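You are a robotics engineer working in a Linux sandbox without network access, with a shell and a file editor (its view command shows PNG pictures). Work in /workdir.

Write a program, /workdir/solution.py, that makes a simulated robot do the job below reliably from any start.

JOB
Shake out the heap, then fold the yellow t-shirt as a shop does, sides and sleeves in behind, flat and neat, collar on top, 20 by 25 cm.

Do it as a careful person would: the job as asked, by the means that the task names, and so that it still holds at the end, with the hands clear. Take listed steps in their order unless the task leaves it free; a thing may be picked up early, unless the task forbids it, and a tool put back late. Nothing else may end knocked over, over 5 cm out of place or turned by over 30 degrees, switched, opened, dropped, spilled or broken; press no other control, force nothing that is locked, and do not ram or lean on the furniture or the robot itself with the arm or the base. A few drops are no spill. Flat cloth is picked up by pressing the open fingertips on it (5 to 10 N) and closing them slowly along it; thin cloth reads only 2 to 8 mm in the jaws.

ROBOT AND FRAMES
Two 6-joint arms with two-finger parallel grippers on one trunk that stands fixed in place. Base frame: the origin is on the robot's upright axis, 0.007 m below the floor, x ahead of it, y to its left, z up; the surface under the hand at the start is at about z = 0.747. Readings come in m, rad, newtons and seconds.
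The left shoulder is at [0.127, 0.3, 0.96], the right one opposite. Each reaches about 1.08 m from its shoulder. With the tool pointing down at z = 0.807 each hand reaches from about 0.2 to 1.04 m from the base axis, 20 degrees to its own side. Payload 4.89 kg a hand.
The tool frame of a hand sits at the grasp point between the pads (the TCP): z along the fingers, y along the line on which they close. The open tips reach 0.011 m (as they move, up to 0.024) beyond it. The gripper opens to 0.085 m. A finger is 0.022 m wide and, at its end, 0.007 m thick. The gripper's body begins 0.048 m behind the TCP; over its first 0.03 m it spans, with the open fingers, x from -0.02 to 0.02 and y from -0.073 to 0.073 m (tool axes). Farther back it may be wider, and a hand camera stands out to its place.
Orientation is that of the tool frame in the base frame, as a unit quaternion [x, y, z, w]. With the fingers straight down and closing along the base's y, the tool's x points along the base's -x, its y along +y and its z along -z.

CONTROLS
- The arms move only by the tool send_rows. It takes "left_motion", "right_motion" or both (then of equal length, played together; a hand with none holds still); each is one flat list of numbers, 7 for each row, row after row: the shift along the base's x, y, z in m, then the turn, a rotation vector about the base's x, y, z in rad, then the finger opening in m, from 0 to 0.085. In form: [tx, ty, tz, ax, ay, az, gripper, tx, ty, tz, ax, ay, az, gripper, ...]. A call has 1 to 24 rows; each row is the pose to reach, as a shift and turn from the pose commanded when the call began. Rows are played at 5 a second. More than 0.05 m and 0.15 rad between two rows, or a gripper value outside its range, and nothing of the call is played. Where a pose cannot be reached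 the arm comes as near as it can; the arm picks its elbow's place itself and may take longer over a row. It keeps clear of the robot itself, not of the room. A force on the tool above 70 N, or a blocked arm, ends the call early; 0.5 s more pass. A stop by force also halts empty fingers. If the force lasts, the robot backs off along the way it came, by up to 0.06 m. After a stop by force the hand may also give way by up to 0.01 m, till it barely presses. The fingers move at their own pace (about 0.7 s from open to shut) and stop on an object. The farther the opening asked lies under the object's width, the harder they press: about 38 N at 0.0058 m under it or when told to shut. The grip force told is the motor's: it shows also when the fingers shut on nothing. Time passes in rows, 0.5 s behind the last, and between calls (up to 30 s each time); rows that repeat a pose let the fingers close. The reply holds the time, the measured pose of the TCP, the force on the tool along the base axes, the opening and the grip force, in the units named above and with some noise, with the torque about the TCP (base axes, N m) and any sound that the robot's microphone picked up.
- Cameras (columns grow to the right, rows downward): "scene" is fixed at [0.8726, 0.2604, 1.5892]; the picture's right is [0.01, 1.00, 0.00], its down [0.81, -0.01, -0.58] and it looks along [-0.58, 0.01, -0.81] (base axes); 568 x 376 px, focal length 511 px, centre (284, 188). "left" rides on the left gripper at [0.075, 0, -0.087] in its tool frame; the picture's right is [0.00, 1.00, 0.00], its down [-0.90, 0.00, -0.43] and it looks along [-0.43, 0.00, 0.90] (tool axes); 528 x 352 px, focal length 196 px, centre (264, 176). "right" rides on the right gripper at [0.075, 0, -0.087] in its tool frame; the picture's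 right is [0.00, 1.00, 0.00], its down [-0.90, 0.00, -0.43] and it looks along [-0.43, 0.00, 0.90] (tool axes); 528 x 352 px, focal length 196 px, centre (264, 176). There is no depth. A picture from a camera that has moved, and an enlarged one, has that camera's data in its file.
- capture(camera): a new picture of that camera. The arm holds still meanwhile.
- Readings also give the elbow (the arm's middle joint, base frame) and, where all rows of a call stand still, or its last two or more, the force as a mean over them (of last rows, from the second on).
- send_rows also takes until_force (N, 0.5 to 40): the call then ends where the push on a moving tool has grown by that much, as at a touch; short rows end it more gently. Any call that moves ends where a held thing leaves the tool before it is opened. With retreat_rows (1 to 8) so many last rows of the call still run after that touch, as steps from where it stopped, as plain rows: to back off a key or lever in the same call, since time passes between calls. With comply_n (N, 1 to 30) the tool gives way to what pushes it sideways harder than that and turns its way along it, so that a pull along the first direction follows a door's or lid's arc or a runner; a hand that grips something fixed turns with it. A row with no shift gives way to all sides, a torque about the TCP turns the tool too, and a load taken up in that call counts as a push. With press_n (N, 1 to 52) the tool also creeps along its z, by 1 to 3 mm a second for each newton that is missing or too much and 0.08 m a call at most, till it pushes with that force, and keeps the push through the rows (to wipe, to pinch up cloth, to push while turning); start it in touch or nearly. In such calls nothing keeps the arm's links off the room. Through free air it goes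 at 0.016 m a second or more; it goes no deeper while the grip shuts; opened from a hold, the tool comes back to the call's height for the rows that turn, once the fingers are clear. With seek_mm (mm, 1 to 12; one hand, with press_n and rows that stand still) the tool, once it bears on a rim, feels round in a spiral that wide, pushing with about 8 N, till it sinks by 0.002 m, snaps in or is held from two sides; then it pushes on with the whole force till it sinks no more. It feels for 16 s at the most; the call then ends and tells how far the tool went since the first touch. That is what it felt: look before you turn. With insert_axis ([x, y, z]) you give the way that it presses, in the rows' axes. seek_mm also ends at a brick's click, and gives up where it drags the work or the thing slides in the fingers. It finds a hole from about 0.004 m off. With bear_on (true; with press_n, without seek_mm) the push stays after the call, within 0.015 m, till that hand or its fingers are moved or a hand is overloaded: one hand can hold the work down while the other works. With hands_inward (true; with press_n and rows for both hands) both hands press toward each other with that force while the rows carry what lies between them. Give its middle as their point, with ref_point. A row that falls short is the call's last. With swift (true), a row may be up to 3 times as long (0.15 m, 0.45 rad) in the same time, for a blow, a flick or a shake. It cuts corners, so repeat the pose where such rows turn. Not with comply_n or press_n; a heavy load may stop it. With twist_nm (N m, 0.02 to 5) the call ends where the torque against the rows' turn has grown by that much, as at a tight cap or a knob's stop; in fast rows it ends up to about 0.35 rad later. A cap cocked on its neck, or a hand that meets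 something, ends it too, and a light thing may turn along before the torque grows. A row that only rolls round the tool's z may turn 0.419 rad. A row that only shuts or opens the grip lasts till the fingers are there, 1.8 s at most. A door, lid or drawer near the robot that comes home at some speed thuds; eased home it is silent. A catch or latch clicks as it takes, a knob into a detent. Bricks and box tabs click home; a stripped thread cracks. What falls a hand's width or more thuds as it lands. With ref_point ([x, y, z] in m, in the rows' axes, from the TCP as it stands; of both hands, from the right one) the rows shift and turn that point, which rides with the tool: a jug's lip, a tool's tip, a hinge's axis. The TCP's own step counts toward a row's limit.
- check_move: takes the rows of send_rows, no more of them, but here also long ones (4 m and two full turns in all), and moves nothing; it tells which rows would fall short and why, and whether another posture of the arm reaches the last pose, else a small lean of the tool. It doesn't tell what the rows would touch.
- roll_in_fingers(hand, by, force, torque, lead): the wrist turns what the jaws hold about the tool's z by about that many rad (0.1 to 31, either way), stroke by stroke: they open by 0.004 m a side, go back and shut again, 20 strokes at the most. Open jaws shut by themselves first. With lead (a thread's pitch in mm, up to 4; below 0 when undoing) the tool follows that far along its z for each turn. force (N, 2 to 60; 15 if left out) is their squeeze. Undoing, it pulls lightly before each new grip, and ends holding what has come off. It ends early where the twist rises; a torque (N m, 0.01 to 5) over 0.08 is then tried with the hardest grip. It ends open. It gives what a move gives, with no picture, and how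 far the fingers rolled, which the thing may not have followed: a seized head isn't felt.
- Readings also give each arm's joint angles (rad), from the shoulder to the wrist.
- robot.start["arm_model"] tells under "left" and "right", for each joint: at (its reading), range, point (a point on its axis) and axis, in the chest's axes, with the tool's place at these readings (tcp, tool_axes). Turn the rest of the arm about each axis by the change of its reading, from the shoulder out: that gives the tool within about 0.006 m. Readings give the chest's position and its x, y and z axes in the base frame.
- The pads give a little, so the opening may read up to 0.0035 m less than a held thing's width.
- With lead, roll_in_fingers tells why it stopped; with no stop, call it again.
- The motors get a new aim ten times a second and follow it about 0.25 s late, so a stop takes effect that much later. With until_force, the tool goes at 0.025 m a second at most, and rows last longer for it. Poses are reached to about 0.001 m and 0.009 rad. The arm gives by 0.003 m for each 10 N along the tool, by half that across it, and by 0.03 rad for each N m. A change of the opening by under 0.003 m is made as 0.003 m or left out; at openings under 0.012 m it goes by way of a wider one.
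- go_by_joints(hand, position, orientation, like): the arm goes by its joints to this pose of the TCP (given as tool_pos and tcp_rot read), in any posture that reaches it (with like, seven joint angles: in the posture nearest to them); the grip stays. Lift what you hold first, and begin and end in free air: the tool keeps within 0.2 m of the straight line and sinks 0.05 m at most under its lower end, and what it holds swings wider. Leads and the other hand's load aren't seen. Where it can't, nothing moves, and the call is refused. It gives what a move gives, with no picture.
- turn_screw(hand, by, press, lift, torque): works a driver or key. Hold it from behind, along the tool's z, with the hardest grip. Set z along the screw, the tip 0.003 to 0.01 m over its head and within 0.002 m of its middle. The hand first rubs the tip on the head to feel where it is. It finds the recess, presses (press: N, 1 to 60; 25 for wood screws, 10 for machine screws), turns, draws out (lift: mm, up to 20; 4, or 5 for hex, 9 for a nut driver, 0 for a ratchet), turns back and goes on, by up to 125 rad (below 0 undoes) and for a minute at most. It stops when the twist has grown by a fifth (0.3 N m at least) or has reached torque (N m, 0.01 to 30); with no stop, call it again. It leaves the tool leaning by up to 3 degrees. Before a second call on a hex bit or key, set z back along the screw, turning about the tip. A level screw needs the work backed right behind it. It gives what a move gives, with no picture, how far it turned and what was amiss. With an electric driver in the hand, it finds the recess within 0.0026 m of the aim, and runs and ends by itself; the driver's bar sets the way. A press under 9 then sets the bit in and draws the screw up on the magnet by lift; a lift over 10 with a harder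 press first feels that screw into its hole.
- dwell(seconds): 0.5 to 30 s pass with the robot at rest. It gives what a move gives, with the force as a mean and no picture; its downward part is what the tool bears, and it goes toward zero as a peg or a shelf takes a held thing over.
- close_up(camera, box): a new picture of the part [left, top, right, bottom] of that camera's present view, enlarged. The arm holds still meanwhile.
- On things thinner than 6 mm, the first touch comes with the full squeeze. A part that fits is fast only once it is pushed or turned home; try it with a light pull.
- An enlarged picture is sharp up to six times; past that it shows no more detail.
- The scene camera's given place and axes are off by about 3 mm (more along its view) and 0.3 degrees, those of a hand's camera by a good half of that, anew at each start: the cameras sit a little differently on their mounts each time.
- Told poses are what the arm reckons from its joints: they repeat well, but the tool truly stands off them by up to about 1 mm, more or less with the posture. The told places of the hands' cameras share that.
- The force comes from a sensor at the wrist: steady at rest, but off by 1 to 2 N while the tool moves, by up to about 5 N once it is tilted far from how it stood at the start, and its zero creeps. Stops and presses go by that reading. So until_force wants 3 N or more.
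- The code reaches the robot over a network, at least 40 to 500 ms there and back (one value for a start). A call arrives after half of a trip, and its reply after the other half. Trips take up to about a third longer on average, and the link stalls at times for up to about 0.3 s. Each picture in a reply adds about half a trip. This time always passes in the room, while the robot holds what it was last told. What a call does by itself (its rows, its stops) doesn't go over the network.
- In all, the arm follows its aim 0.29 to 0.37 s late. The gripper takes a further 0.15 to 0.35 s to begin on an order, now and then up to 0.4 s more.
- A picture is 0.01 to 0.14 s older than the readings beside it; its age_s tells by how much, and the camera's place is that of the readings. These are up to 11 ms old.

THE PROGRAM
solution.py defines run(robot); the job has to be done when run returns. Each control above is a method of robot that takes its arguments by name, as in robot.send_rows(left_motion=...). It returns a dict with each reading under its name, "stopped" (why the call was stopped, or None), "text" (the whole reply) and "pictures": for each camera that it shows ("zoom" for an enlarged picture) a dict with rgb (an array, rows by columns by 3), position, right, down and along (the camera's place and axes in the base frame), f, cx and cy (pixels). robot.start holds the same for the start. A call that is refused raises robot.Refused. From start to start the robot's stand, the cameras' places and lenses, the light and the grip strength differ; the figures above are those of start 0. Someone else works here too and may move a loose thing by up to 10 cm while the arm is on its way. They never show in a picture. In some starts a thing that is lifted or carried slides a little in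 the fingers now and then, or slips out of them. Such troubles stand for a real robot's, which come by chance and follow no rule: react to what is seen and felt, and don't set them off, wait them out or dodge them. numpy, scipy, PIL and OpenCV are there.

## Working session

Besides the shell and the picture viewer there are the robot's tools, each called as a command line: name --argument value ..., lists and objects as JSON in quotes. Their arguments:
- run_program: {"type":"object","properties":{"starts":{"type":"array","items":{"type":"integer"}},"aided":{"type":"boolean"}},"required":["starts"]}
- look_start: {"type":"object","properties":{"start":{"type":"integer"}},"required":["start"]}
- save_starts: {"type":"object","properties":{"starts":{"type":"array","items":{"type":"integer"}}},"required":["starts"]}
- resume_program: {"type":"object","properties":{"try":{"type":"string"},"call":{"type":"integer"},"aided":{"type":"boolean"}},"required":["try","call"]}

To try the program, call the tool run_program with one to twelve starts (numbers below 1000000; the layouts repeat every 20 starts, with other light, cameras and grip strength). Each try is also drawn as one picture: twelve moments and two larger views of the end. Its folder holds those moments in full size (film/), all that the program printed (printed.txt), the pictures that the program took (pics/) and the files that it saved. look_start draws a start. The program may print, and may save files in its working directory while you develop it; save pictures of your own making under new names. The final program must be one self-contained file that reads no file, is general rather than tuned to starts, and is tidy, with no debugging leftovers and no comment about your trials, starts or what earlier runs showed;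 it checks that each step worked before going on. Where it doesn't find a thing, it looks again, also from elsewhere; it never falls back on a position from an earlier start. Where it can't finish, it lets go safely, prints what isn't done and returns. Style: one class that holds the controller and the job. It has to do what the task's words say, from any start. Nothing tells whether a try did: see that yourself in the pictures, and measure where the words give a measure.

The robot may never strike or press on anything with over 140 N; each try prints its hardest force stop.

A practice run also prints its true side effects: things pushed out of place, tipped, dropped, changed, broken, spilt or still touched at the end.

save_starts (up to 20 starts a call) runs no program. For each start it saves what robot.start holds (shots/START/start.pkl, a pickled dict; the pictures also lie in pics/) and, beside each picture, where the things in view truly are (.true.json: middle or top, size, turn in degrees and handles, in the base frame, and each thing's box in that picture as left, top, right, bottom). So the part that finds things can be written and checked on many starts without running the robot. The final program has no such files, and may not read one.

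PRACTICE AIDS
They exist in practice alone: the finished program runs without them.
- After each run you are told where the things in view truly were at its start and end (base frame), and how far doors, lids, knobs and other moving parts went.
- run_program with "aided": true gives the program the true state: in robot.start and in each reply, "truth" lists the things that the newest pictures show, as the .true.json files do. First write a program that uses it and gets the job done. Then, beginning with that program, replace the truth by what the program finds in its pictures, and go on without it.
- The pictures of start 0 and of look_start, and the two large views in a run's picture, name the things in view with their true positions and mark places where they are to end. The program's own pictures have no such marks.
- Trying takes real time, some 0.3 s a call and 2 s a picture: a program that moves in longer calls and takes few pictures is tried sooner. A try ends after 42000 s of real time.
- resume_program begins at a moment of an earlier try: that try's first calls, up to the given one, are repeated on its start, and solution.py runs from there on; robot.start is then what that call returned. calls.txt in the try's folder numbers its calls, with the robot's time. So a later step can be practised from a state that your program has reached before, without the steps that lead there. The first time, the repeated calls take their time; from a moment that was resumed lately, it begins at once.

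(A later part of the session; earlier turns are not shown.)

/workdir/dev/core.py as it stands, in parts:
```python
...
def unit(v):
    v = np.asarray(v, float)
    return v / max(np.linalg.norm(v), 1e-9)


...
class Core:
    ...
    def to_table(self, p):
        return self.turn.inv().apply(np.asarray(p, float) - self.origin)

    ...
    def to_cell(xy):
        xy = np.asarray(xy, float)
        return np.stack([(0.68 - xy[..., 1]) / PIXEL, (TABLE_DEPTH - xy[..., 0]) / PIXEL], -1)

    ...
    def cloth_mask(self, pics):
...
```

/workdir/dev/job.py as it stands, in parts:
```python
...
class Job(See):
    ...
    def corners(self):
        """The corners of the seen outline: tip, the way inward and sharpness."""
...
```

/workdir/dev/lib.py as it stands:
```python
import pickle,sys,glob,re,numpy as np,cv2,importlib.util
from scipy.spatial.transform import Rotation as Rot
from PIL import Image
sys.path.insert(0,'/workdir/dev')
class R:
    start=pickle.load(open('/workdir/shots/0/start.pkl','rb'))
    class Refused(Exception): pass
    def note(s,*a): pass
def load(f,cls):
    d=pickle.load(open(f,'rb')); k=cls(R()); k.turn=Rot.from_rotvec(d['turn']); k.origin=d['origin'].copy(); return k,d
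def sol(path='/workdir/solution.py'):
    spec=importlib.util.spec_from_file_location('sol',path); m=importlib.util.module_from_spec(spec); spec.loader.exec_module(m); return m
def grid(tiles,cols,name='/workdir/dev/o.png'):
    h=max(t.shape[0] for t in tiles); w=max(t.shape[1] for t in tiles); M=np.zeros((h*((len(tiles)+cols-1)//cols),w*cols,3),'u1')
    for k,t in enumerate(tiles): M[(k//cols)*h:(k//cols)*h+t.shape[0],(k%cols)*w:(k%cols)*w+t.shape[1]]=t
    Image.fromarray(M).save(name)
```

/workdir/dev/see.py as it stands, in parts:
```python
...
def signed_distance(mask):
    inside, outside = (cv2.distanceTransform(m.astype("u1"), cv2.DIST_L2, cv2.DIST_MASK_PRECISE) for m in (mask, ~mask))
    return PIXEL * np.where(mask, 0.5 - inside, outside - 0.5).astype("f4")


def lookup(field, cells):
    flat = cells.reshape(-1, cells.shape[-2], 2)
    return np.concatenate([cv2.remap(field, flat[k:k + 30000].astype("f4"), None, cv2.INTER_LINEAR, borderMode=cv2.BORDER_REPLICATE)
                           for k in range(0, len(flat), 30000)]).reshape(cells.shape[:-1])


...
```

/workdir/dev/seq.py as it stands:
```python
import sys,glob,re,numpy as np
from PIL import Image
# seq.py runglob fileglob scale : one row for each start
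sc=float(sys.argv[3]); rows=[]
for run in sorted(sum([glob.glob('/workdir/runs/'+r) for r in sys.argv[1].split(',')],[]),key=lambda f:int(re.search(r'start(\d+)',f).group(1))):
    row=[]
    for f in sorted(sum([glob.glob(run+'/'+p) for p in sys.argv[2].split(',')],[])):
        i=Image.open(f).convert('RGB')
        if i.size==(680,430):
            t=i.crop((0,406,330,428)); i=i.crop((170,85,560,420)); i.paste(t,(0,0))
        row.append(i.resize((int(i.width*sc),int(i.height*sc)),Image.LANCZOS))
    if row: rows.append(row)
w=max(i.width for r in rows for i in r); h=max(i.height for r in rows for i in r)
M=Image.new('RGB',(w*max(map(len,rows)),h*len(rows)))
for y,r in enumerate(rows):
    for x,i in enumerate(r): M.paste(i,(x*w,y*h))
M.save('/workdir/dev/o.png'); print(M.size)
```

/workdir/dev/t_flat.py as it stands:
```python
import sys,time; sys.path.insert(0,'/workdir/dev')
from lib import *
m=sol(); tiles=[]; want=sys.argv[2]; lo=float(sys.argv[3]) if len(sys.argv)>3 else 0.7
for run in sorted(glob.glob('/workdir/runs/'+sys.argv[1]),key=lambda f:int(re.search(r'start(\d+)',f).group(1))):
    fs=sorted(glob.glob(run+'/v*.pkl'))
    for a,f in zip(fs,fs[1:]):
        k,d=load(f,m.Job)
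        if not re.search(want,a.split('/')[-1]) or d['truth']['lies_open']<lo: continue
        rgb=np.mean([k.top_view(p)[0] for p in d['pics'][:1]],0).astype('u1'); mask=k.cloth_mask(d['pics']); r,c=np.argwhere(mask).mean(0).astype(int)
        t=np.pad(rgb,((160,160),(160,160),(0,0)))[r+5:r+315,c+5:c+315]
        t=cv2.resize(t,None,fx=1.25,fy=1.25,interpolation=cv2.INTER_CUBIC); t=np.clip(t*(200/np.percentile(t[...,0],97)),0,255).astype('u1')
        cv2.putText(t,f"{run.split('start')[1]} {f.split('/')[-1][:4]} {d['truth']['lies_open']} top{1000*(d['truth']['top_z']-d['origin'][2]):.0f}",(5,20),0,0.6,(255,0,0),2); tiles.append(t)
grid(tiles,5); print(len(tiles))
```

```bash
cd /workdir; cut -c1-260 runs/008_start0/log.txt | head -120
```

```text
variant square True insist True at_tip True 0.04
#1 real 3 cpu 0.0 sim 2.8 send_rows {'left_motion': 6, 'right_motion': 6, 'swift': True} | l [0.3606, 0.1701, 1.3601] F[-0.6, -0.2, 0.2] o0.0851 g0.1 | r [0.361, -0.1699, 1.3601] F[0.1, -0.1, -0.1] o0.0851 g0.0
#2 real 3 cpu 0.0 sim None capture {'camera': 'left'}
      ! taken
      truth {"centre": [0.533, 0.166, 0.782], "top_z": 0.874, "own_corners": [[0.452, 0.164, 0.748], [0.526, 0.188, 0.748], [0.557, 0.069, 0.748], [0.467, 0.234, 0.75]], "lies_open": 0.17, "neck": [0.628, 0.12, 0.748]}
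#3 real 4 cpu 0.0 sim None capture {'camera': 'right'}
      ! taken
#4 real 9 cpu 0.4 sim 7.6 send_rows {'right_motion': 13} | r [0.4766, -0.0846, 0.8148] F[0.7, 0.5, 0.1] o0.0349 g0.0
#5 real 12 cpu 0.0 sim 10.4 send_rows {'right_motion': 2, 'until_force': 4.0} | r [0.4769, -0.0854, 0.7698] F[0.3, 0.1, 1.5] o0.0349 g0.1
      ! stopped in row 2 (right hand): the force on the tool changed by as much as was asked; the commanded pose now lies on the row's line, as far along as the tool got
table [0.256, 0.2, 0.747] [0.0, 0.0, 0.074] 0.672 mid -0.112 near 0.08
#6 real 15 cpu 0.2 sim 13.4 send_rows {'left_motion': 6, 'right_motion': 6, 'swift': True} | l [0.4513, 0.251, 1.3067] F[-0.6, -0.4, 0.6] o0.0851 g0.0 | r [0.4746, -0.0471, 1.3067] F[0.2, 0.5, -0.2] o0.0851 g0.1
#7 real 16 cpu 0.0 sim None capture {'camera': 'left'}
      ! taken
#8 real 16 cpu 0.0 sim None capture {'camera': 'right'}
      ! taken
LOOK area 0.029 cost 0.049 flat 0.088 False open 0.17
TRY corners
plan room 0.039 tilt 0.0 {'left': [0.181, -0.035, 0.023, -1.272, 0.0, 0.0], 'right': [0.356, -0.111, 0.023, 0.903, 0.0, 0.0]}
#9 real 20 cpu 0.4 sim 16.8 send_rows {'left_motion': 5, 'right_motion': 5, 'swift': True} | l [0.4401, 0.178, 0.9069] F[-0.7, 0.1, 0.5] o0.04 g0.0 | r [0.6191, 0.1151, 0.9072] F[0.2, 0.2, -0.6] o0.04 g0.1
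#10 real 20 cpu 0.0 sim None capture {'camera': 'left'}
      ! taken
#11 real 21 cpu 0.1 sim None capture {'camera': 'right'}
      ! taken
drift {'left': ([-0.006, 0.002], 0.055), 'right': ([0.0, 0.0], 0.016)}
#12 real 50 cpu 0.1 sim 18.5 send_rows {'left_motion': 3, 'right_motion': 3} | l [0.4329, 0.1804, 0.7785] F[-0.9, 0.3, 1.8] o0.04 g0.4 | r [0.6195, 0.1158, 0.778] F[1.0, -0.1, 0.7] o0.04 g0.6
#13 real 255 cpu 0.0 sim 21.7 send_rows {'left_motion': 7, 'right_motion': 7, 'press_n': 7.0} | l [0.4505, 0.1874, 0.7772] F[-2.9, -1.3, 8.5] o0.0035 g37.5 | r [0.6037, 0.127, 0.7764] F[0.6, -0.4, 8.7] o0.0045 g8.6
pinched {'left': (0.0304, 0.0035), 'right': (0.0296, 0.0045)}
#14 real 417 cpu 0.0 sim 24.9 send_rows {'left_motion': 10, 'right_motion': 10, 'swift': True} | l [0.8574, 0.2045, 1.2746] F[-0.3, -0.8, -0.2] o0.0032 g38.0 | r [0.8664, 0.0597, 1.2731] F[0.4, -0.8, -3.3] o0.0038 g6.9
raised {'left': 0.0032, 'right': 0.0038} toward True
#15 real 558 cpu 0.0 sim 28.8 send_rows {'left_motion': 5, 'right_motion': 5, 'until_force': 3.5} | l [0.8521, 0.2744, 1.2751] F[0.0, -3.0, 0.0] o0.0032 g37.9 | r [0.8726, -0.0114, 1.2723] F[-0.3, 2.1, -3.5] o0.0038 g8.0
      ! stopped in row 2 (right hand): the force on the tool changed by as much as was asked; the commanded pose now lies on the row's line, as far along as the tool got
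span 0.267 [0.0, -3.0, 0.0] [-0.3, 2.1, -3.5]
#16 real 698 cpu 0.0 sim 32.4 send_rows {'left_motion': 10, 'right_motion': 10, 'swift': True} | l [0.8526, 0.2664, 1.2767] F[-0.1, -1.5, 0.0] o0.0032 g37.8 | r [0.8718, -0.0014, 1.277] F[0.1, 0.6, -3.4] o0.0038 g7.3
#17 real 703 cpu 0.0 sim None capture {'camera': 'scene'}
      ! taken
      truth {"centre": [0.884, 0.148, 1.151], "top_z": 1.282, "own_corners": [[0.847, 0.291, 1.064], [0.9, 0.22, 0.907], [0.874, 0.007, 1.056], [0.902, 0.224, 1.111]], "lies_open": 0.12, "neck": [0.896, 0.003, 1.254]}
#18 real 867 cpu 0.0 sim 36.9 send_rows {'left_motion': 15, 'right_motion': 15, 'swift': True} | l [0.3131, 0.2246, 0.8467] F[0.2, -0.3, -0.2] o0.0352 g0.1 | r [0.3334, -0.0408, 0.8471] F[0.7, -0.2, -0.8] o0.0352 g0.1
#19 real 873 cpu 0.0 sim 40.3 send_rows {'left_motion': 9, 'right_motion': 9, 'swift': True} | l [0.4533, 0.2523, 1.3062] F[-0.8, -0.2, 0.0] o0.0851 g0.0 | r [0.4752, -0.0474, 1.3065] F[0.6, -0.1, 0.3] o0.0851 g0.1
#20 real 874 cpu 0.0 sim None capture {'camera': 'left'}
      ! taken
      truth {"centre": [0.447, 0.122, 0.758], "top_z": 0.787, "own_corners": [[0.479, 0.248, 0.75], [0.618, 0.259, 0.748], [0.551, -0.036, 0.748], [0.489, 0.202, 0.766]], "lies_open": 0.47, "neck": [0.375, -0.044, 0.758]}
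#21 real 875 cpu 0.0 sim None capture {'camera': 'right'}
      ! taken
LOOK area 0.084 cost 0.013 flat 0.043 False open 0.47
TRY corners
plan room 0.058 tilt 0.0 {'left': [0.374, 0.018, 0.023, -0.872, 0.0, 0.0], 'right': [0.079, -0.258, 0.023, -0.959, 0.0, 0.0]}
#22 real 878 cpu 0.9 sim 43.2 send_rows {'left_motion': 5, 'right_motion': 5, 'swift': True} | l [0.6277, 0.2453, 0.9064] F[-0.5, 0.4, 0.6] o0.0403 g0.1 | r [0.3535, -0.0514, 0.9073] F[0.7, -0.4, 0.2] o0.0403 g0.0
#23 real 878 cpu 0.0 sim None capture {'camera': 'left'}
      ! taken
#24 real 879 cpu 0.1 sim None capture {'camera': 'right'}
      ! taken
drift {'left': ([0.0, 0.002], 0.005), 'right': ([0.002, 0.0], 0.063)}
#25 real 892 cpu 0.1 sim 44.9 send_rows {'left_motion': 3, 'right_motion': 3} | l [0.6274, 0.2475, 0.7784] F[-0.7, 0.6, -0.1] o0.0403 g0.0 | r [0.3557, -0.0517, 0.7783] F[0.6, 0.2, 1.9] o0.0403 g0.1
#26 real 1012 cpu 0.0 sim 48.4 send_rows {'left_motion': 7, 'right_motion': 7, 'press_n': 7.0} | l [0.6141, 0.2336, 0.7726] F[-0.9, -0.9, 9.6] o0.0038 g8.1 | r [0.3706, -0.0389, 0.7771] F[-2.3, -1.2, 11.2] o0.0038 g13.2
pinched {'left': (0.0258, 0.0038), 'right': (0.0303, 0.0038)}
#27 real 1098 cpu 0.0 sim 51.5 send_rows {'left_motion': 11, 'right_motion': 11, 'swift': True} | l [0.8494, 0.3044, 1.2727] F[-0.1, -0.5, -0.6] o0.0038 g7.7 | r [0.8756, -0.0409, 1.2726] F[1.1, 0.2, -3.0] o0.0029 g9.0
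raised {'left': 0.0038, 'right': 0.0029} toward True
#28 real 1191 cpu 0.0 sim 55.1 send_rows {'left_motion': 3, 'right_motion': 3, 'until_force': 3.5} | l [0.8441, 0.3671, 1.2728] F[0.3, -2.4, -0.2] o0.0038 g8.6 | r [0.8806, -0.1028, 1.2731] F[0.9, 1.5, -2.7] o0.0032 g9.6
      ! stopped in row 2 (left hand): the force on the tool changed by as much as was asked; the commanded pose now lies on the row's line, as far along as the tool got
span 0.451 [0.3, -2.4, -0.2] [0.9, 1.5, -2.7]
#29 real 1287 cpu 0.0 sim 58.6 send_rows {'left_motion': 10, 'right_motion': 10, 'swift': True} | l [0.8451, 0.3573, 1.2777] F[0.5, -1.3, -0.5] o0.0038 g7.7 | r [0.8783, -0.0936, 1.2773] F[0.5, 0.2, -2.9] o0.0032 g9.1
#30 real 1290 cpu 0.0 sim None capture {'camera': 'scene'}
      ! taken
      truth {"centre": [0.873, 0.103, 1.136], "top_z": 1.271, "own_corners": [[0.851, 0.299, 0.969], [0.839, 0.356, 1.25], [0.909, 0.049, 1.083], [0.863, -0.073, 0.992]], "lies_open": 0.14, "neck": [0.9, -0.068, 1.26]}
#31 real 1420 cpu 0.0 sim 64.0 send_rows {'left_motion': 15, 'right_motion': 15, 'swift': True} | l [0.3085, 0.3174, 0.846] F[-1.1, -0.6, 0.3] o0.0349 g0.0 | r [0.3422, -0.1332, 0.8462] F[-0.2, 0.4, -0.8] o0.0352 g0.0
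#32 real 1422 cpu 0.0 sim 65.7 send_rows {'left_motion': 5, 'right_motion': 5, 'swift': True} | l [0.4527, 0.2527, 1.3066] F[-1.2, -0.2, -0.1] o0.0851 g0.0 | r [0.4741, -0.0467, 1.3069] F[0.7, 0.0, 0.5] o0.0851 g0.1
#33 real 1423 cpu 0.0 sim None capture {'camera': 'left'}
      ! taken
      truth {"centre": [0.432, 0.068, 0.755], "top_z": 0.786, "own_corners": [[0.552, 0.279, 0.748], [0.317, 0.323, 0.756], [0.505, 0.011, 0.771], [0.567, -0.107, 0.754]], "lies_open": 0.6, "neck": [0.359, -0.099, 0.786]}
#34 real 1423 cpu 0.0 sim None capture {'camera': 'right'}
      ! taken
LOOK area 0.108 cost 0.007 flat 0.033 False open 0.6
TRY corners
plan room 0.05 tilt 0.03 {'right': [0.323, 0.042, 0.023, -1.004, 0.0, 0.0], 'left': [0.066, 0.109, 0.023, -0.472, 0.045, 0.089]}
#35 real 1427 cpu 0.7 sim 69.4 send_rows {'left_motion': 6, 'right_motion': 6, 'swift': True} | l [0.3143, 0.3127, 0.9077] F[-0.8, -0.4, 0.7] o0.0403 g0.1 | r [0.5753, 0.2658, 0.908] F[0.5, 0.4, -0.8] o0.04 g0.0
#36 real 1428 cpu 0.0 sim None capture {'camera': 'right'}
      ! taken
#37 real 1428 cpu 0.0 sim None capture {'camera': 'left'}
      ! taken
drift {'right': ([0.002, 0.004], 0.009), 'left': ([0.0, 0.002], 0.066)}
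#38 real 1439 cpu 0.1 sim 71.1 send_rows {'right_motion': 3, 'left_motion': 3} | l [0.3143, 0.3149, 0.7776] F[-1.1, -0.4, 0.2] o0.0403 g0.0 | r [0.5769, 0.27, 0.7777] F[0.0, -0.3, 0.3] o0.04 g0.0
#39 real 1511 cpu 0.0 sim 73.9 send_rows {'right_motion': 7, 'left_motion': 7, 'press_n': 7.0} | l [0.3056, 0.2964, 0.7727] F[-1.3, -1.6, 26.1] o0.0061 g16.0 | r [0.5612, 0.2588, 0.7725] F[0.8, -1.0, 12.1] o0.0032 g37.9
pinched {'right': (0.0257, 0.0032), 'left': (0.0259, 0.0061)}
#40 real 1616 cpu 0.0 sim 77.6 send_rows {'left_motion': 11, 'right_motion': 11, 'swift': True} | l [0.8534, 0.2513, 1.2737] F[-0.4, -0.3, 0.6] o0.0048 g38.1 | r [0.8697, 0.0125, 1.271] F[0.7, 0.4, -3.2] o0.0032 g38.2
raised {'left': 0.0048, 'right': 0.0032} toward True
#41 real 1667 cpu 0.0 sim 79.9 send_rows {'left_motion': 4, 'right_motion': 4, 'until_force': 3.5} | l [0.8507, 0.2808, 1.2733] F[0.6, -3.5, -0.6] o0.0048 g37.2 | r [0.872, -0.0173, 1.2706] F[-0.1, 2.6, -3.7] o0.0032 g37.9
      ! stopped in row 1 (left hand): the force on the tool changed by as much as was asked; the commanded pose now lies on the row's line, as far along as the tool got
span 0.279 [0.6, -3.5, -0.6] [-0.1, 2.6, -3.7]
#42 real 1759 cpu 0.0 sim 83.7 send_rows {'left_motion': 10, 'right_motion': 10, 'swift': True} | l [0.8531, 0.272, 1.2773] F[-0.4, -1.0, 0.0] o0.0048 g37.9 | r [0.8733, -0.0076, 1.2771] F[0.5, 0.5, -3.2] o0.0032 g38.1
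#43 real 1762 cpu 0.0 sim None capture {'camera': 'scene'}
      ! taken
      truth {"centre": [0.874, 0.136, 1.03], "top_z": 1.283, "own_corners": [[0.896, 0.012, 1.274], [0.859, 0.268, 1.264], [0.813, 0.226, 0.897], [0.944, -0.011, 0.873]], "lies_open": 0.12, "neck": [0.91, 0.207, 0.827]}
#44 real 1875 cpu 0.0 sim 88.3 send_rows {'left_motion': 15, 'right_motion': 15, 'swift': True} | l [0.313, 0.2312, 0.8468] F[-0.1, -0.5, -0.3] o0.0349 g0.1 | r [0.3342, -0.047, 0.8463] F[1.2, 0.2, 0.1] o0.0352 g0.1
#45 real 1888 cpu 0.0 sim 90.9 send_rows {'left_motion': 9, 'right_motion': 9, 'swift': True} | l [0.4527, 0.2522, 1.3062] F[-0.7, 0.3, 0.0] o0.0851 g0.1 | r [0.475, -0.048, 1.3068] F[0.4, -0.4, 0.5] o0.0848 g0.1
#46 real 1889 cpu 0.0 sim None capture {'camera': 'left'}
      ! taken
      truth {"centre": [0.539, 0.106, 0.755], "top_z": 0.781, "own_corners": [[0.377, -0.03, 0.76], [0.319, 0.212, 0.774], [0.572, 0.215, 0.748], [0.703, -0.081, 0.751]], "lies_open": 0.65, "neck": [0.743, 0.193, 0.759]}
#47 real 1890 cpu 0.0 sim None capture {'camera': 'right'}
      ! taken
LOOK area 0.118 cost 0.008 flat 0.028 False open 0.65
TRY corners
plan room 0.058 tilt 0.0 {'left': [0.467, -0.055, 0.023, -1.192, 0.0, 0.0], 'right': [0.065, 0.002, 0.023, 0.516, 0.0, 0.0]}
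#48 real 1893 cpu 1.0 sim 94.5 send_rows {'left_motion': 5, 'right_motion': 5, 'swift': True} | l [0.726, 0.1792, 0.9074] F[-0.8, 0.3, 0.4] o0.0403 g0.0 | r [0.3202, 0.2072, 0.9065] F[0.9, -0.2, -0.7] o0.0403 g0.0
#49 real 1894 cpu 0.0 sim None capture {'camera': 'left'}
      ! taken
#50 real 1895 cpu 0.1 sim None capture {'camera': 'right'}
      ! taken
drift {'left': ([-0.002, 0.002], 0.008), 'right': ([0.002, 0.004], 0.083)}
#51 real 1906 cpu 0.1 sim 96.1 send_rows {'left_motion': 3, 'right_motion': 3} | l [0.7237, 0.1811, 0.7774] F[-0.6, -0.5, 1.5] o0.0403 g0.1 | r [0.3227, 0.2109, 0.7782] F[0.5, 0.7, -0.1] o0.0403 g0.2
#52 real 1989 cpu 0.0 sim 99.3 send_rows {'left_motion': 7, 'right_motion': 7, 'press_n': 7.0} | l [0.7062, 0.1718, 0.7729] F[-2.0, 0.0, 9.4] o0.0061 g12.7 | r [0.334, 0.1947, 0.7757] F[0.2, 1.2, 8.3] o0.0035 g24.3
pinched {'left': (0.0261, 0.0061), 'right': (0.0289, 0.0035)}
#53 real 2081 cpu 0.0 sim 103.2 send_rows {'left_motion': 12, 'right_motion': 12, 'swift': True} | l [0.8483, 0.3086, 1.2732] F[-0.7, -0.7, -0.3] o0.0038 g37.5 | r [0.8757, -0.0447, 1.2742] F[0.8, 0.3, -2.3] o0.0032 g37.9
raised {'left': 0.0038, 'right': 0.0032} toward True
#54 real 2147 cpu 0.0 sim 106.3 send_rows {'left_motion': 3, 'right_motion': 3, 'until_force': 3.5} | l [0.8446, 0.3577, 1.2732] F[0.0, -3.0, 0.3] o0.0038 g38.1 | r [0.8794, -0.0933, 1.2738] F[-0.7, 1.7, -2.7] o0.0032 g38.0
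      ! stopped in row 2 (left hand): the force on the tool changed by as much as was asked; the commanded pose now lies on the row's line, as far along as the tool got
span 0.432 [0.0, -3.0, 0.3] [-0.7, 1.7, -2.7]
#55 real 2207 cpu 0.0 sim 109.1 send_rows {'left_motion': 10, 'right_motion': 10, 'swift': True} | l [0.8475, 0.348, 1.2753] F[0.3, -1.1, -1.0] o0.0038 g37.8 | r [0.8783, -0.0837, 1.2767] F[0.4, 0.0, -3.8] o0.0032 g38.0
#56 real 2209 cpu 0.0 sim None capture {'camera': 'scene'}
      ! taken
```

```bash
cd /workdir; python dev/t_flat.py '008_*' hem 0.7
```

```text
15
```

View /workdir/dev/o.png

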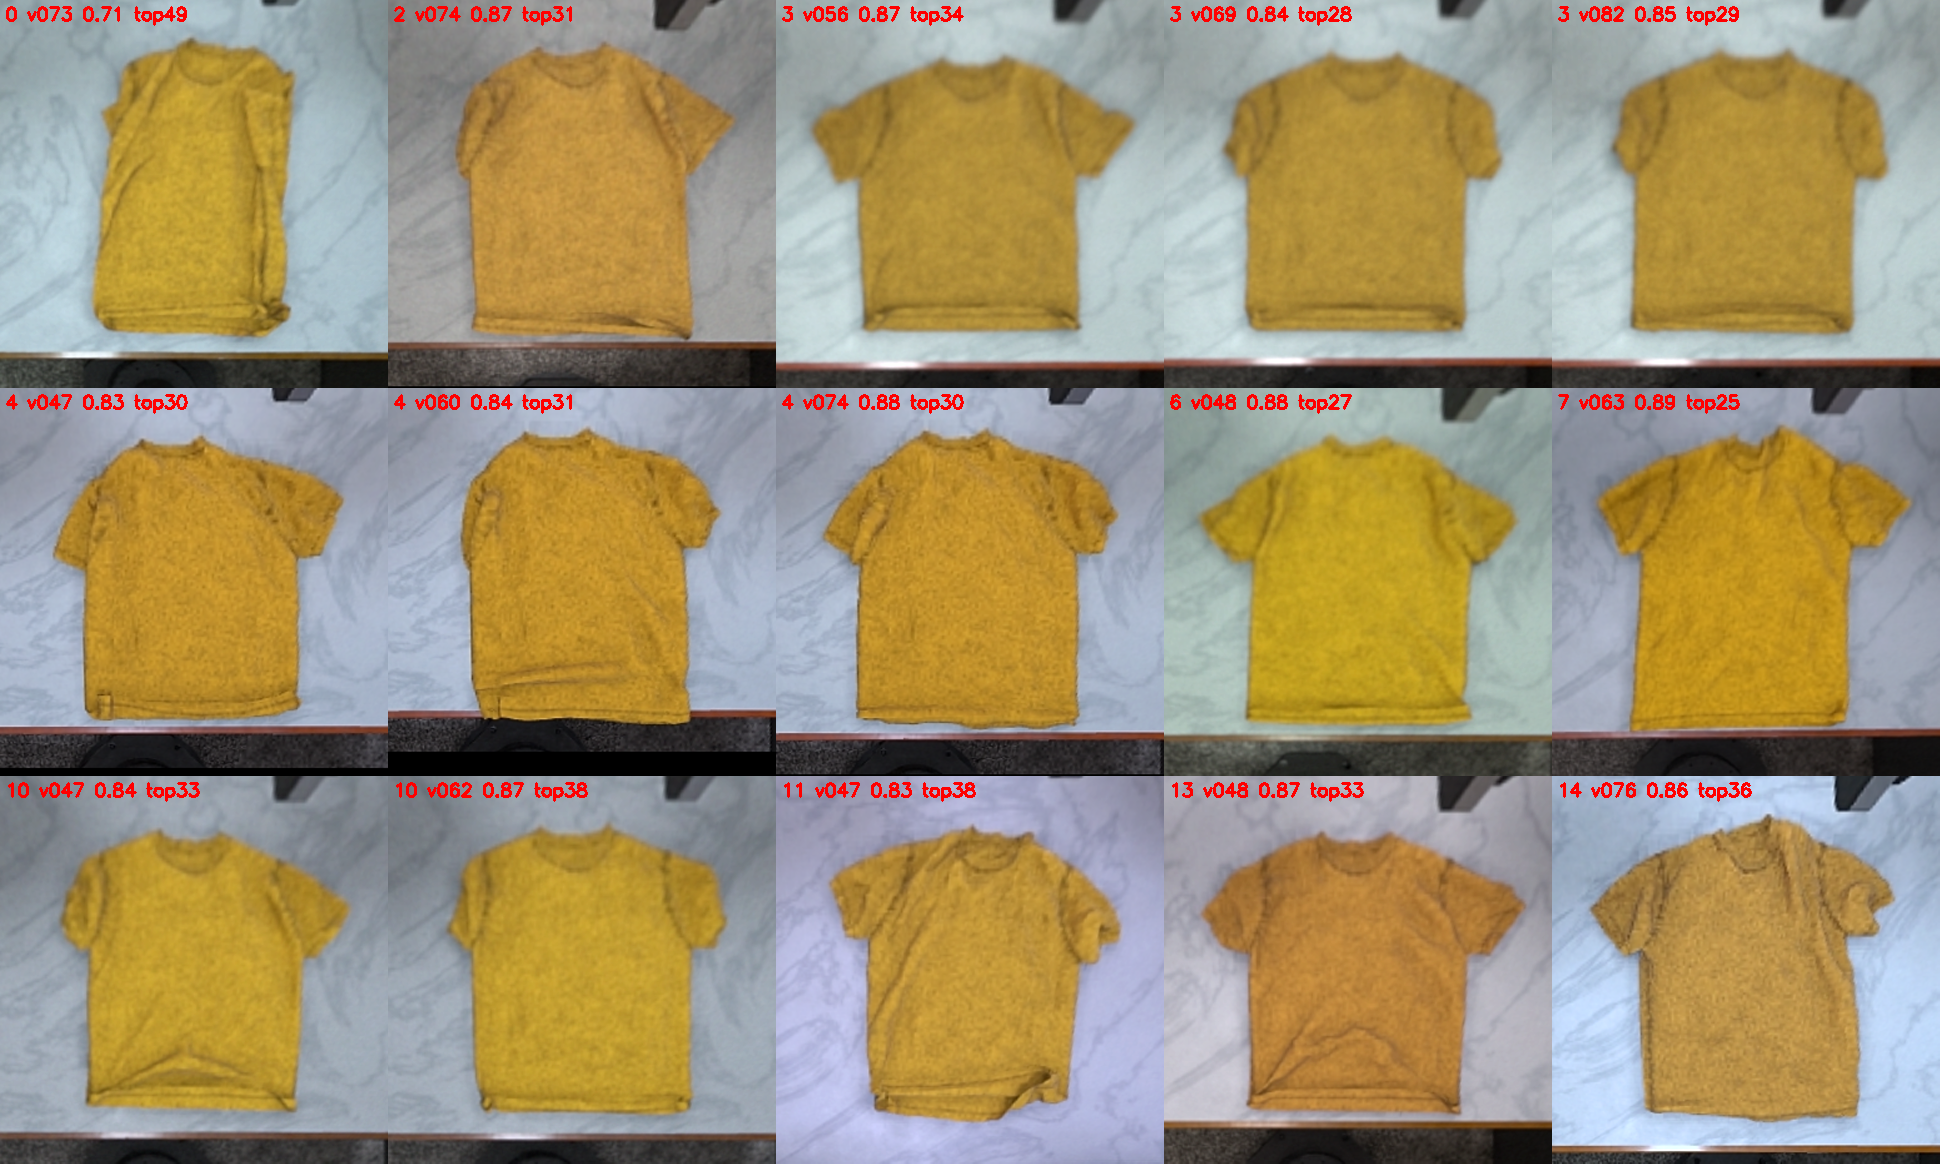

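```bash
cd /workdir; python dev/seq.py '008_*' 'v0[0-5]*.png' 0.62; python - <<'E'
from PIL import Image
i=Image.open('/workdir/dev/o.png'); w,h=i.size
M=Image.new('RGB',(2*w,h//2)); M.paste(i.crop((0,0,w,h//2)),(0,0)); M.paste(i.crop((0,h//2,w,h)),(w,0)); M.save('/workdir/dev/o.png'); print(M.size)
E
```

```text
(1205, 2484)
(2410, 1242)
```

View /workdir/dev/o.png

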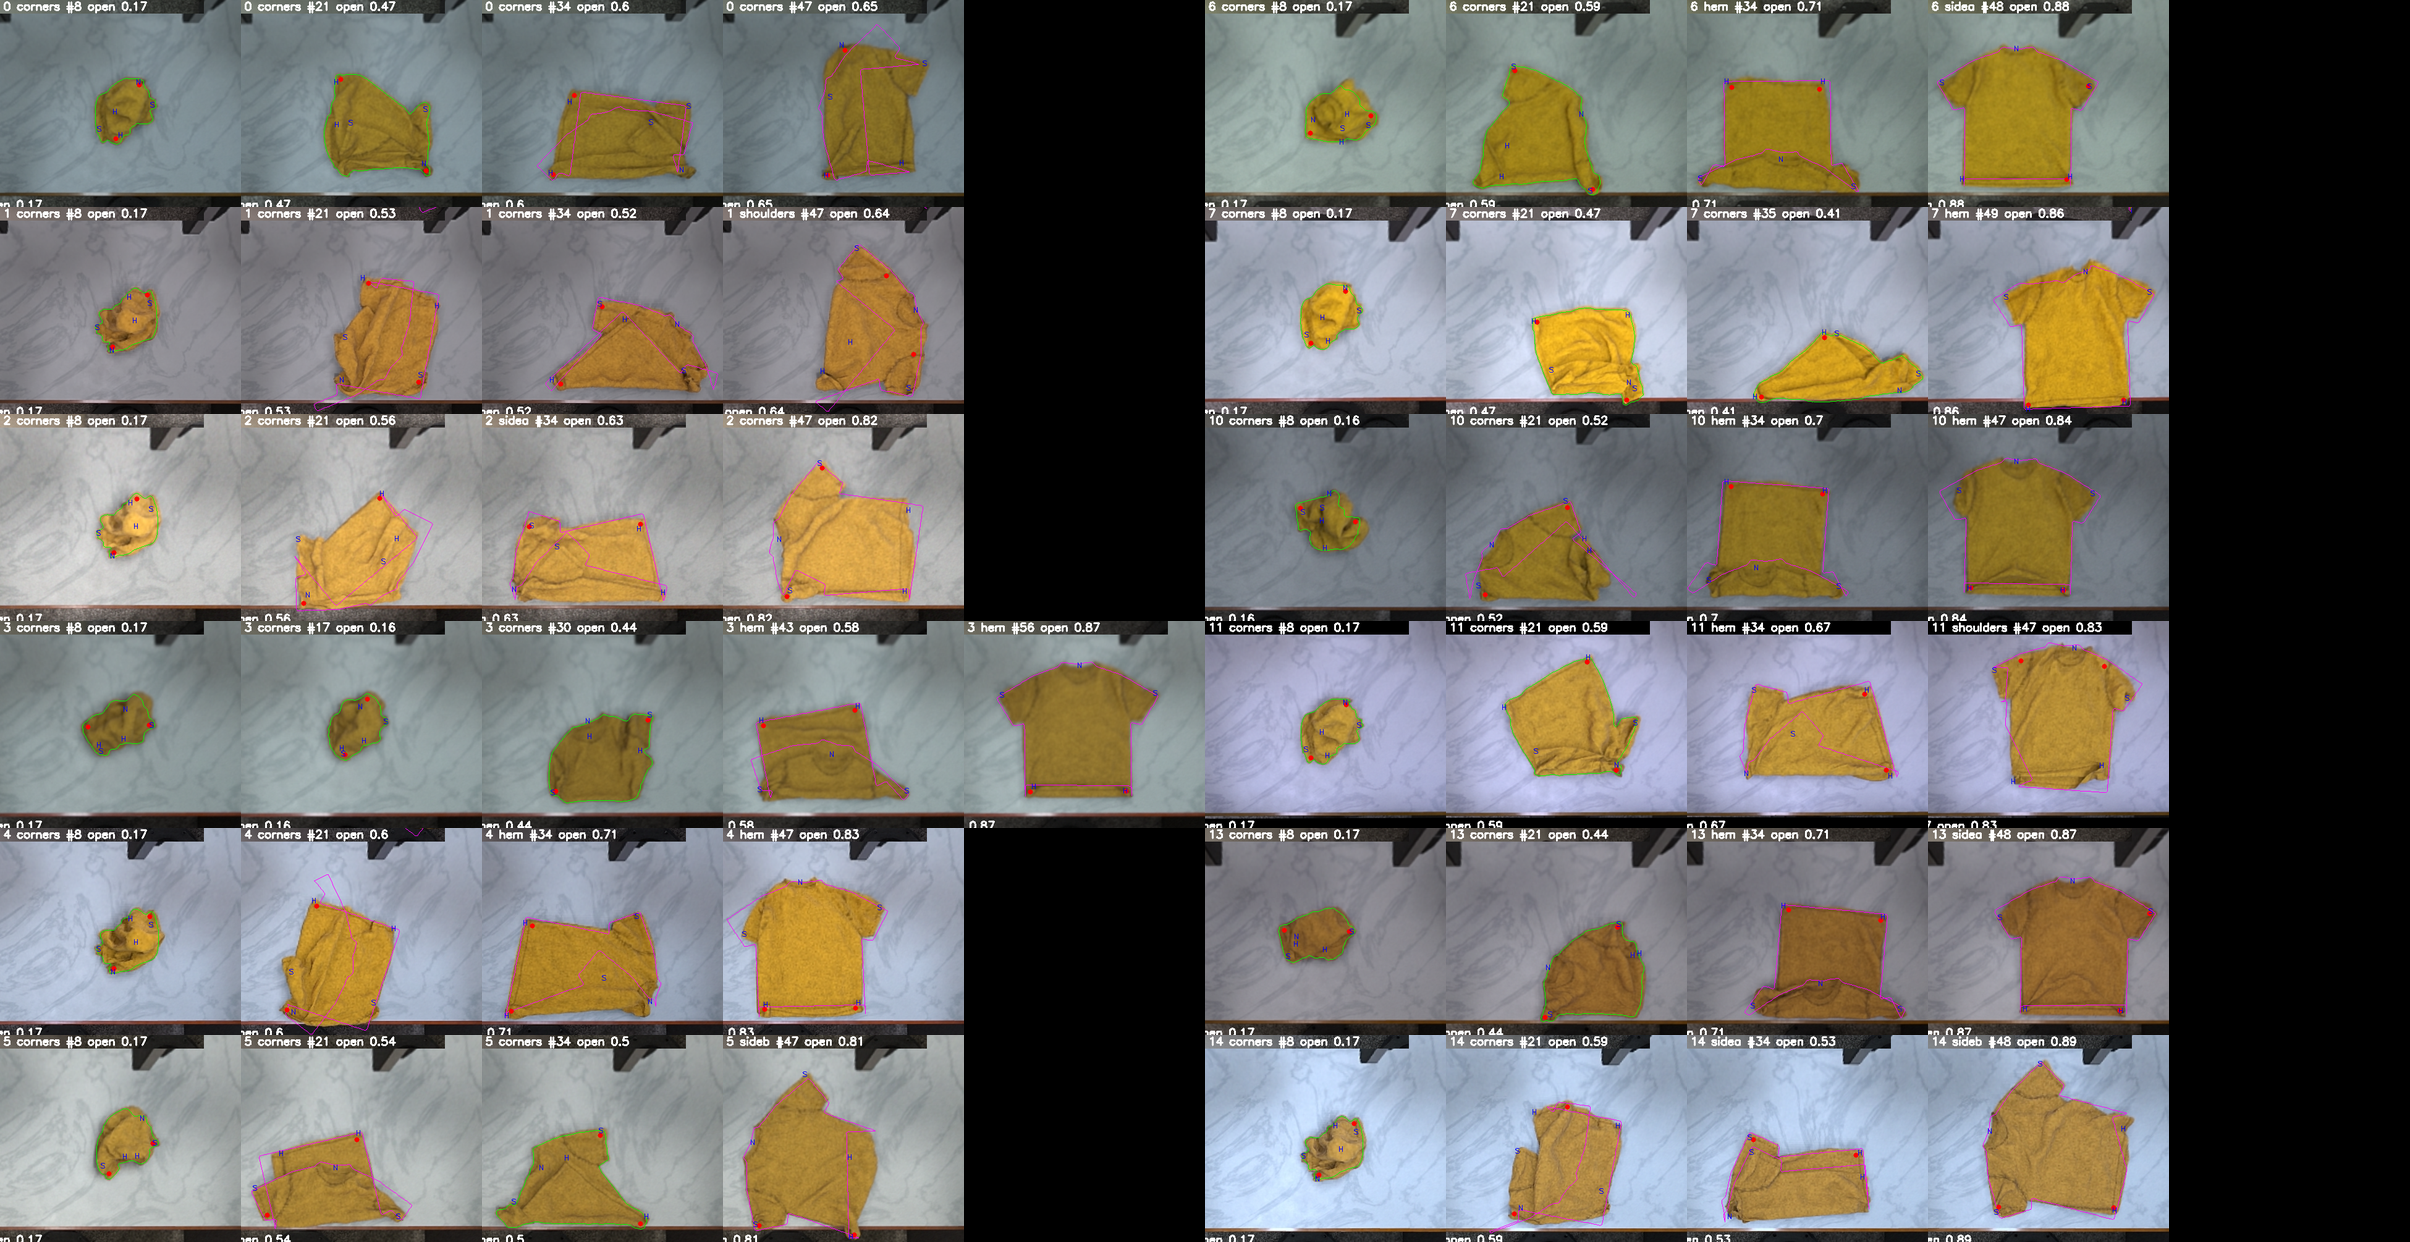

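```bash
cd /workdir; cat > dev/t_hem.py <<'E'
import sys,time; sys.path.insert(0,'/workdir/dev')
from lib import *
from itertools import combinations
m=sol(); unit,perp=m.unit,m.perp
for run in sorted(glob.glob('/workdir/runs/'+sys.argv[1]),key=lambda f:int(re.search(r'start(\d+)',f).group(1))):
    for f in sorted(glob.glob(run+'/v*.pkl')):
        k,d=load(f,m.Job)
        if d['truth']['lies_open']<0.3: continue
        k.mask=k.cloth_mask(d['pics']); k.field=m.signed_distance(k.mask); cs=k.corners()
        T=np.array([k.to_table(p)[:2] for p in d['truth']['own_corners']+[d['truth']['neck']]])
        name=lambda p:''.join(c for c,t in zip('HHSSN',T) if np.linalg.norm(t-p)<0.035) or '-'
        out=[]
        for a,b in combinations(cs,2):
            gap=np.linalg.norm(a[0]-b[0]); e=unit(b[0]-a[0])
            dev=m.lookup(k.field,k.to_cell(np.linspace(a[0],b[0],20)))
            held=sum(any(np.linalg.norm(c[0]-h)<0.07 for h in d['holds']) for c in (a,b))
            hh=name(a[0])=='H' and name(b[0])=='H'
            if hh or 0.22<gap<0.39 and np.abs(dev).max()<0.025 and min(a[2],b[2])>0.25:
                out.append(f"   {name(a[0])}/{name(b[0])} gap {gap:.2f} dev {dev.min()*1000:.0f} {dev.max()*1000:.0f} sharp {a[2]:.2f} {b[2]:.2f} ang {np.degrees(np.arccos(a[1]@e)):.0f} {np.degrees(np.arccos(-b[1]@e)):.0f} held {held}")
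        print(run.split('start')[1],f.split('/')[-1][:4],d['truth']['lies_open'],' |'.join(out))
E
python dev/t_hem.py '008_*'
```

```text
0 v021 0.47    -/S gap 0.24 dev -13 5 sharp 0.63 0.44 ang 32 21 held 1 |   -/- gap 0.27 dev -1 25 sharp 0.63 0.36 ang 56 86 held 2
0 v034 0.6    N/S gap 0.24 dev -7 21 sharp 0.48 0.35 ang 57 45 held 1 |   H/- gap 0.29 dev -10 1 sharp 0.46 0.37 ang 32 46 held 1 |   -/S gap 0.38 dev -3 24 sharp 0.37 0.35 ang 52 53 held 0
0 v047 0.65    H/- gap 0.29 dev -10 -0 sharp 0.50 0.39 ang 25 43 held 2
0 v060 0.68    H/H gap 0.27 dev -5 3 sharp 0.42 0.31 ang 46 52 held 1
0 v073 0.71 
1 v021 0.53    H/H gap 0.25 dev -28 -1 sharp 0.36 0.31 ang 38 35 held 0
1 v034 0.52 
1 v047 0.64    -/- gap 0.39 dev -5 12 sharp 0.40 0.30 ang 49 87 held 1
1 v061 0.9    H/H gap 0.30 dev -13 -1 sharp 0.37 0.35 ang 46 38 held 0
1 v075 0.91    H/H gap 0.32 dev -19 -1 sharp 0.37 0.37 ang 30 44 held 1
2 v021 0.56    -/S gap 0.23 dev -14 3 sharp 0.47 0.43 ang 49 26 held 1 |   -/- gap 0.33 dev -20 -1 sharp 0.47 0.36 ang 33 41 held 2
2 v034 0.63    H/H gap 0.26 dev -7 5 sharp 0.44 0.37 ang 42 55 held 1
2 v047 0.82 
2 v060 0.74    H/H gap 0.34 dev -13 -1 sharp 0.39 0.36 ang 40 40 held 0
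2 v074 0.87    H/H gap 0.34 dev -9 2 sharp 0.42 0.41 ang 36 50 held 2
3 v030 0.44 
3 v043 0.58    H/H gap 0.33 dev -10 -1 sharp 0.33 0.32 ang 46 41 held 0 |   H/- gap 0.25 dev -13 10 sharp 0.32 0.28 ang 54 39 held 1
3 v056 0.87    -/H gap 0.34 dev -7 -1 sharp 0.45 0.41 ang 41 42 held 2
3 v069 0.84    H/H gap 0.33 dev -4 -1 sharp 0.34 0.32 ang 50 53 held 2
3 v082 0.85    H/H gap 0.34 dev -7 -1 sharp 0.40 0.31 ang 40 47 held 2
4 v021 0.6    H/H gap 0.28 dev -17 -1 sharp 0.41 0.34 ang 40 47 held 0
4 v034 0.71    H/H gap 0.32 dev -6 1 sharp 0.39 0.37 ang 41 49 held 1
4 v047 0.83    H/- gap 0.33 dev -14 -1 sharp 0.38 0.32 ang 36 47 held 2 |   S/- gap 0.25 dev -12 3 sharp 0.35 0.30 ang 39 71 held 0
4 v060 0.84    H/H gap 0.33 dev -10 -1 sharp 0.42 0.41 ang 34 47 held 2
4 v074 0.88    H/H gap 0.35 dev -15 -1 sharp 0.40 0.32 ang 36 41 held 2 |   S/- gap 0.23 dev -22 -1 sharp 0.37 0.29 ang 31 48 held 0
5 v021 0.54    H/H gap 0.29 dev -11 -1 sharp 0.38 0.35 ang 45 44 held 0
5 v034 0.5    S/- gap 0.24 dev -17 -1 sharp 0.37 0.31 ang 35 43 held 0
5 v047 0.81 
5 v060 0.82    S/H gap 0.37 dev -8 24 sharp 0.44 0.40 ang 35 50 held 2 |   H/H gap 0.30 dev -5 4 sharp 0.40 0.33 ang 50 52 held 1
5 v073 0.84    H/H gap 0.32 dev -9 -1 sharp 0.40 0.39 ang 49 46 held 0
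6 v021 0.59    -/- gap 0.30 dev -12 21 sharp 0.44 0.27 ang 53 113 held 1
6 v034 0.71    H/H gap 0.31 dev -14 -1 sharp 0.36 0.36 ang 42 52 held 0
6 v048 0.88    H/H gap 0.35 dev -13 -1 sharp 0.43 0.42 ang 31 34 held 2 |   S/- gap 0.24 dev -8 2 sharp 0.39 0.29 ang 52 63 held 0
6 v062 0.87 
7 v021 0.47    H/- gap 0.25 dev -18 -1 sharp 0.37 0.30 ang 40 49 held 1 |   H/H gap 0.31 dev -22 -1 sharp 0.37 0.27 ang 41 49 held 0 |   S/- gap 0.29 dev -23 5 sharp 0.30 0.30 ang 21 57 held 2 |   S/H gap 0.28 dev -10 15 sharp 0.30 0.27 ang 57 47 held 1
7 v035 0.41    H/H gap 0.31 dev -30 0 sharp 0.37 0.33 ang 60 10 held 1
7 v049 0.86    H/H gap 0.33 dev -12 -1 sharp 0.41 0.31 ang 42 42 held 2 |   S/N gap 0.23 dev -10 5 sharp 0.38 0.33 ang 37 51 held 0 |   N/S gap 0.30 dev -20 11 sharp 0.33 0.32 ang 81 36 held 0
7 v063 0.89    H/H gap 0.34 dev -11 -1 sharp 0.46 0.29 ang 36 41 held 2 |   S/- gap 0.23 dev -11 0 sharp 0.42 0.33 ang 35 53 held 0
7 v077 0.91    H/H gap 0.33 dev -7 1 sharp 0.43 0.25 ang 45 52 held 1 |   S/- gap 0.33 dev -22 4 sharp 0.41 0.32 ang 32 69 held 0 |   -/S gap 0.23 dev -12 2 sharp 0.32 0.27 ang 63 42 held 1
10 v021 0.52    -/S gap 0.29 dev -8 13 sharp 0.41 0.34 ang 38 57 held 1 |   -/- gap 0.36 dev -4 5 sharp 0.40 0.33 ang 46 56 held 2 |   H/H gap 0.06 dev -1 1 sharp 0.28 0.08 ang 73 83 held 0
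10 v034 0.7    -/H gap 0.37 dev -18 3 sharp 0.41 0.34 ang 27 47 held 1 |   H/H gap 0.33 dev -17 -1 sharp 0.38 0.34 ang 38 46 held 0
10 v047 0.84    H/H gap 0.33 dev -5 -1 sharp 0.42 0.42 ang 42 46 held 2
10 v062 0.87    H/- gap 0.29 dev -2 24 sharp 0.36 0.29 ang 54 93 held 1 |   H/H gap 0.32 dev -7 -1 sharp 0.36 0.26 ang 47 50 held 2
10 v075 0.82    H/H gap 0.33 dev -11 0 sharp 0.38 0.33 ang 48 40 held 0
11 v021 0.59    N/- gap 0.27 dev -5 8 sharp 0.53 0.33 ang 51 53 held 2 |   H/H gap 0.31 dev -13 -1 sharp 0.38 0.33 ang 45 49 held 0 |   H/- gap 0.25 dev -13 2 sharp 0.33 0.33 ang 47 61 held 1
11 v034 0.67    N/S gap 0.29 dev -18 -1 sharp 0.42 0.35 ang 36 35 held 1 |   H/H gap 0.29 dev -12 -1 sharp 0.29 0.25 ang 42 50 held 1
11 v047 0.83 
11 v061 0.87    H/H gap 0.32 dev -6 2 sharp 0.39 0.33 ang 46 47 held 0
13 v021 0.44    -/- gap 0.30 dev -5 15 sharp 0.52 0.32 ang 34 62 held 2
13 v034 0.71    H/H gap 0.33 dev -13 -1 sharp 0.37 0.33 ang 40 45 held 0
13 v048 0.87    H/H gap 0.33 dev -7 -1 sharp 0.45 0.43 ang 37 44 held 2 |   S/- gap 0.23 dev -11 1 sharp 0.32 0.28 ang 39 65 held 0
13 v061 0.86    H/H gap 0.33 dev -2 7 sharp 0.55 0.41 ang 36 55 held 1
13 v075 0.86    H/H gap 0.31 dev -9 -1 sharp 0.29 0.28 ang 51 47 held 0
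14 v021 0.59    -/S gap 0.23 dev -16 1 sharp 0.44 0.39 ang 43 27 held 1 |   H/H gap 0.28 dev -44 -1 sharp 0.34 0.29 ang 23 38 held 0
14 v034 0.53    S/N gap 0.27 dev -22 -1 sharp 0.34 0.30 ang 33 38 held 1
14 v048 0.89    -/H gap 0.30 dev -15 5 sharp 0.40 0.31 ang 57 44 held 1
14 v062 0.91 
14 v076 0.86    H/H gap 0.33 dev -12 -1 sharp 0.39 0.36 ang 47 48 held 2
```

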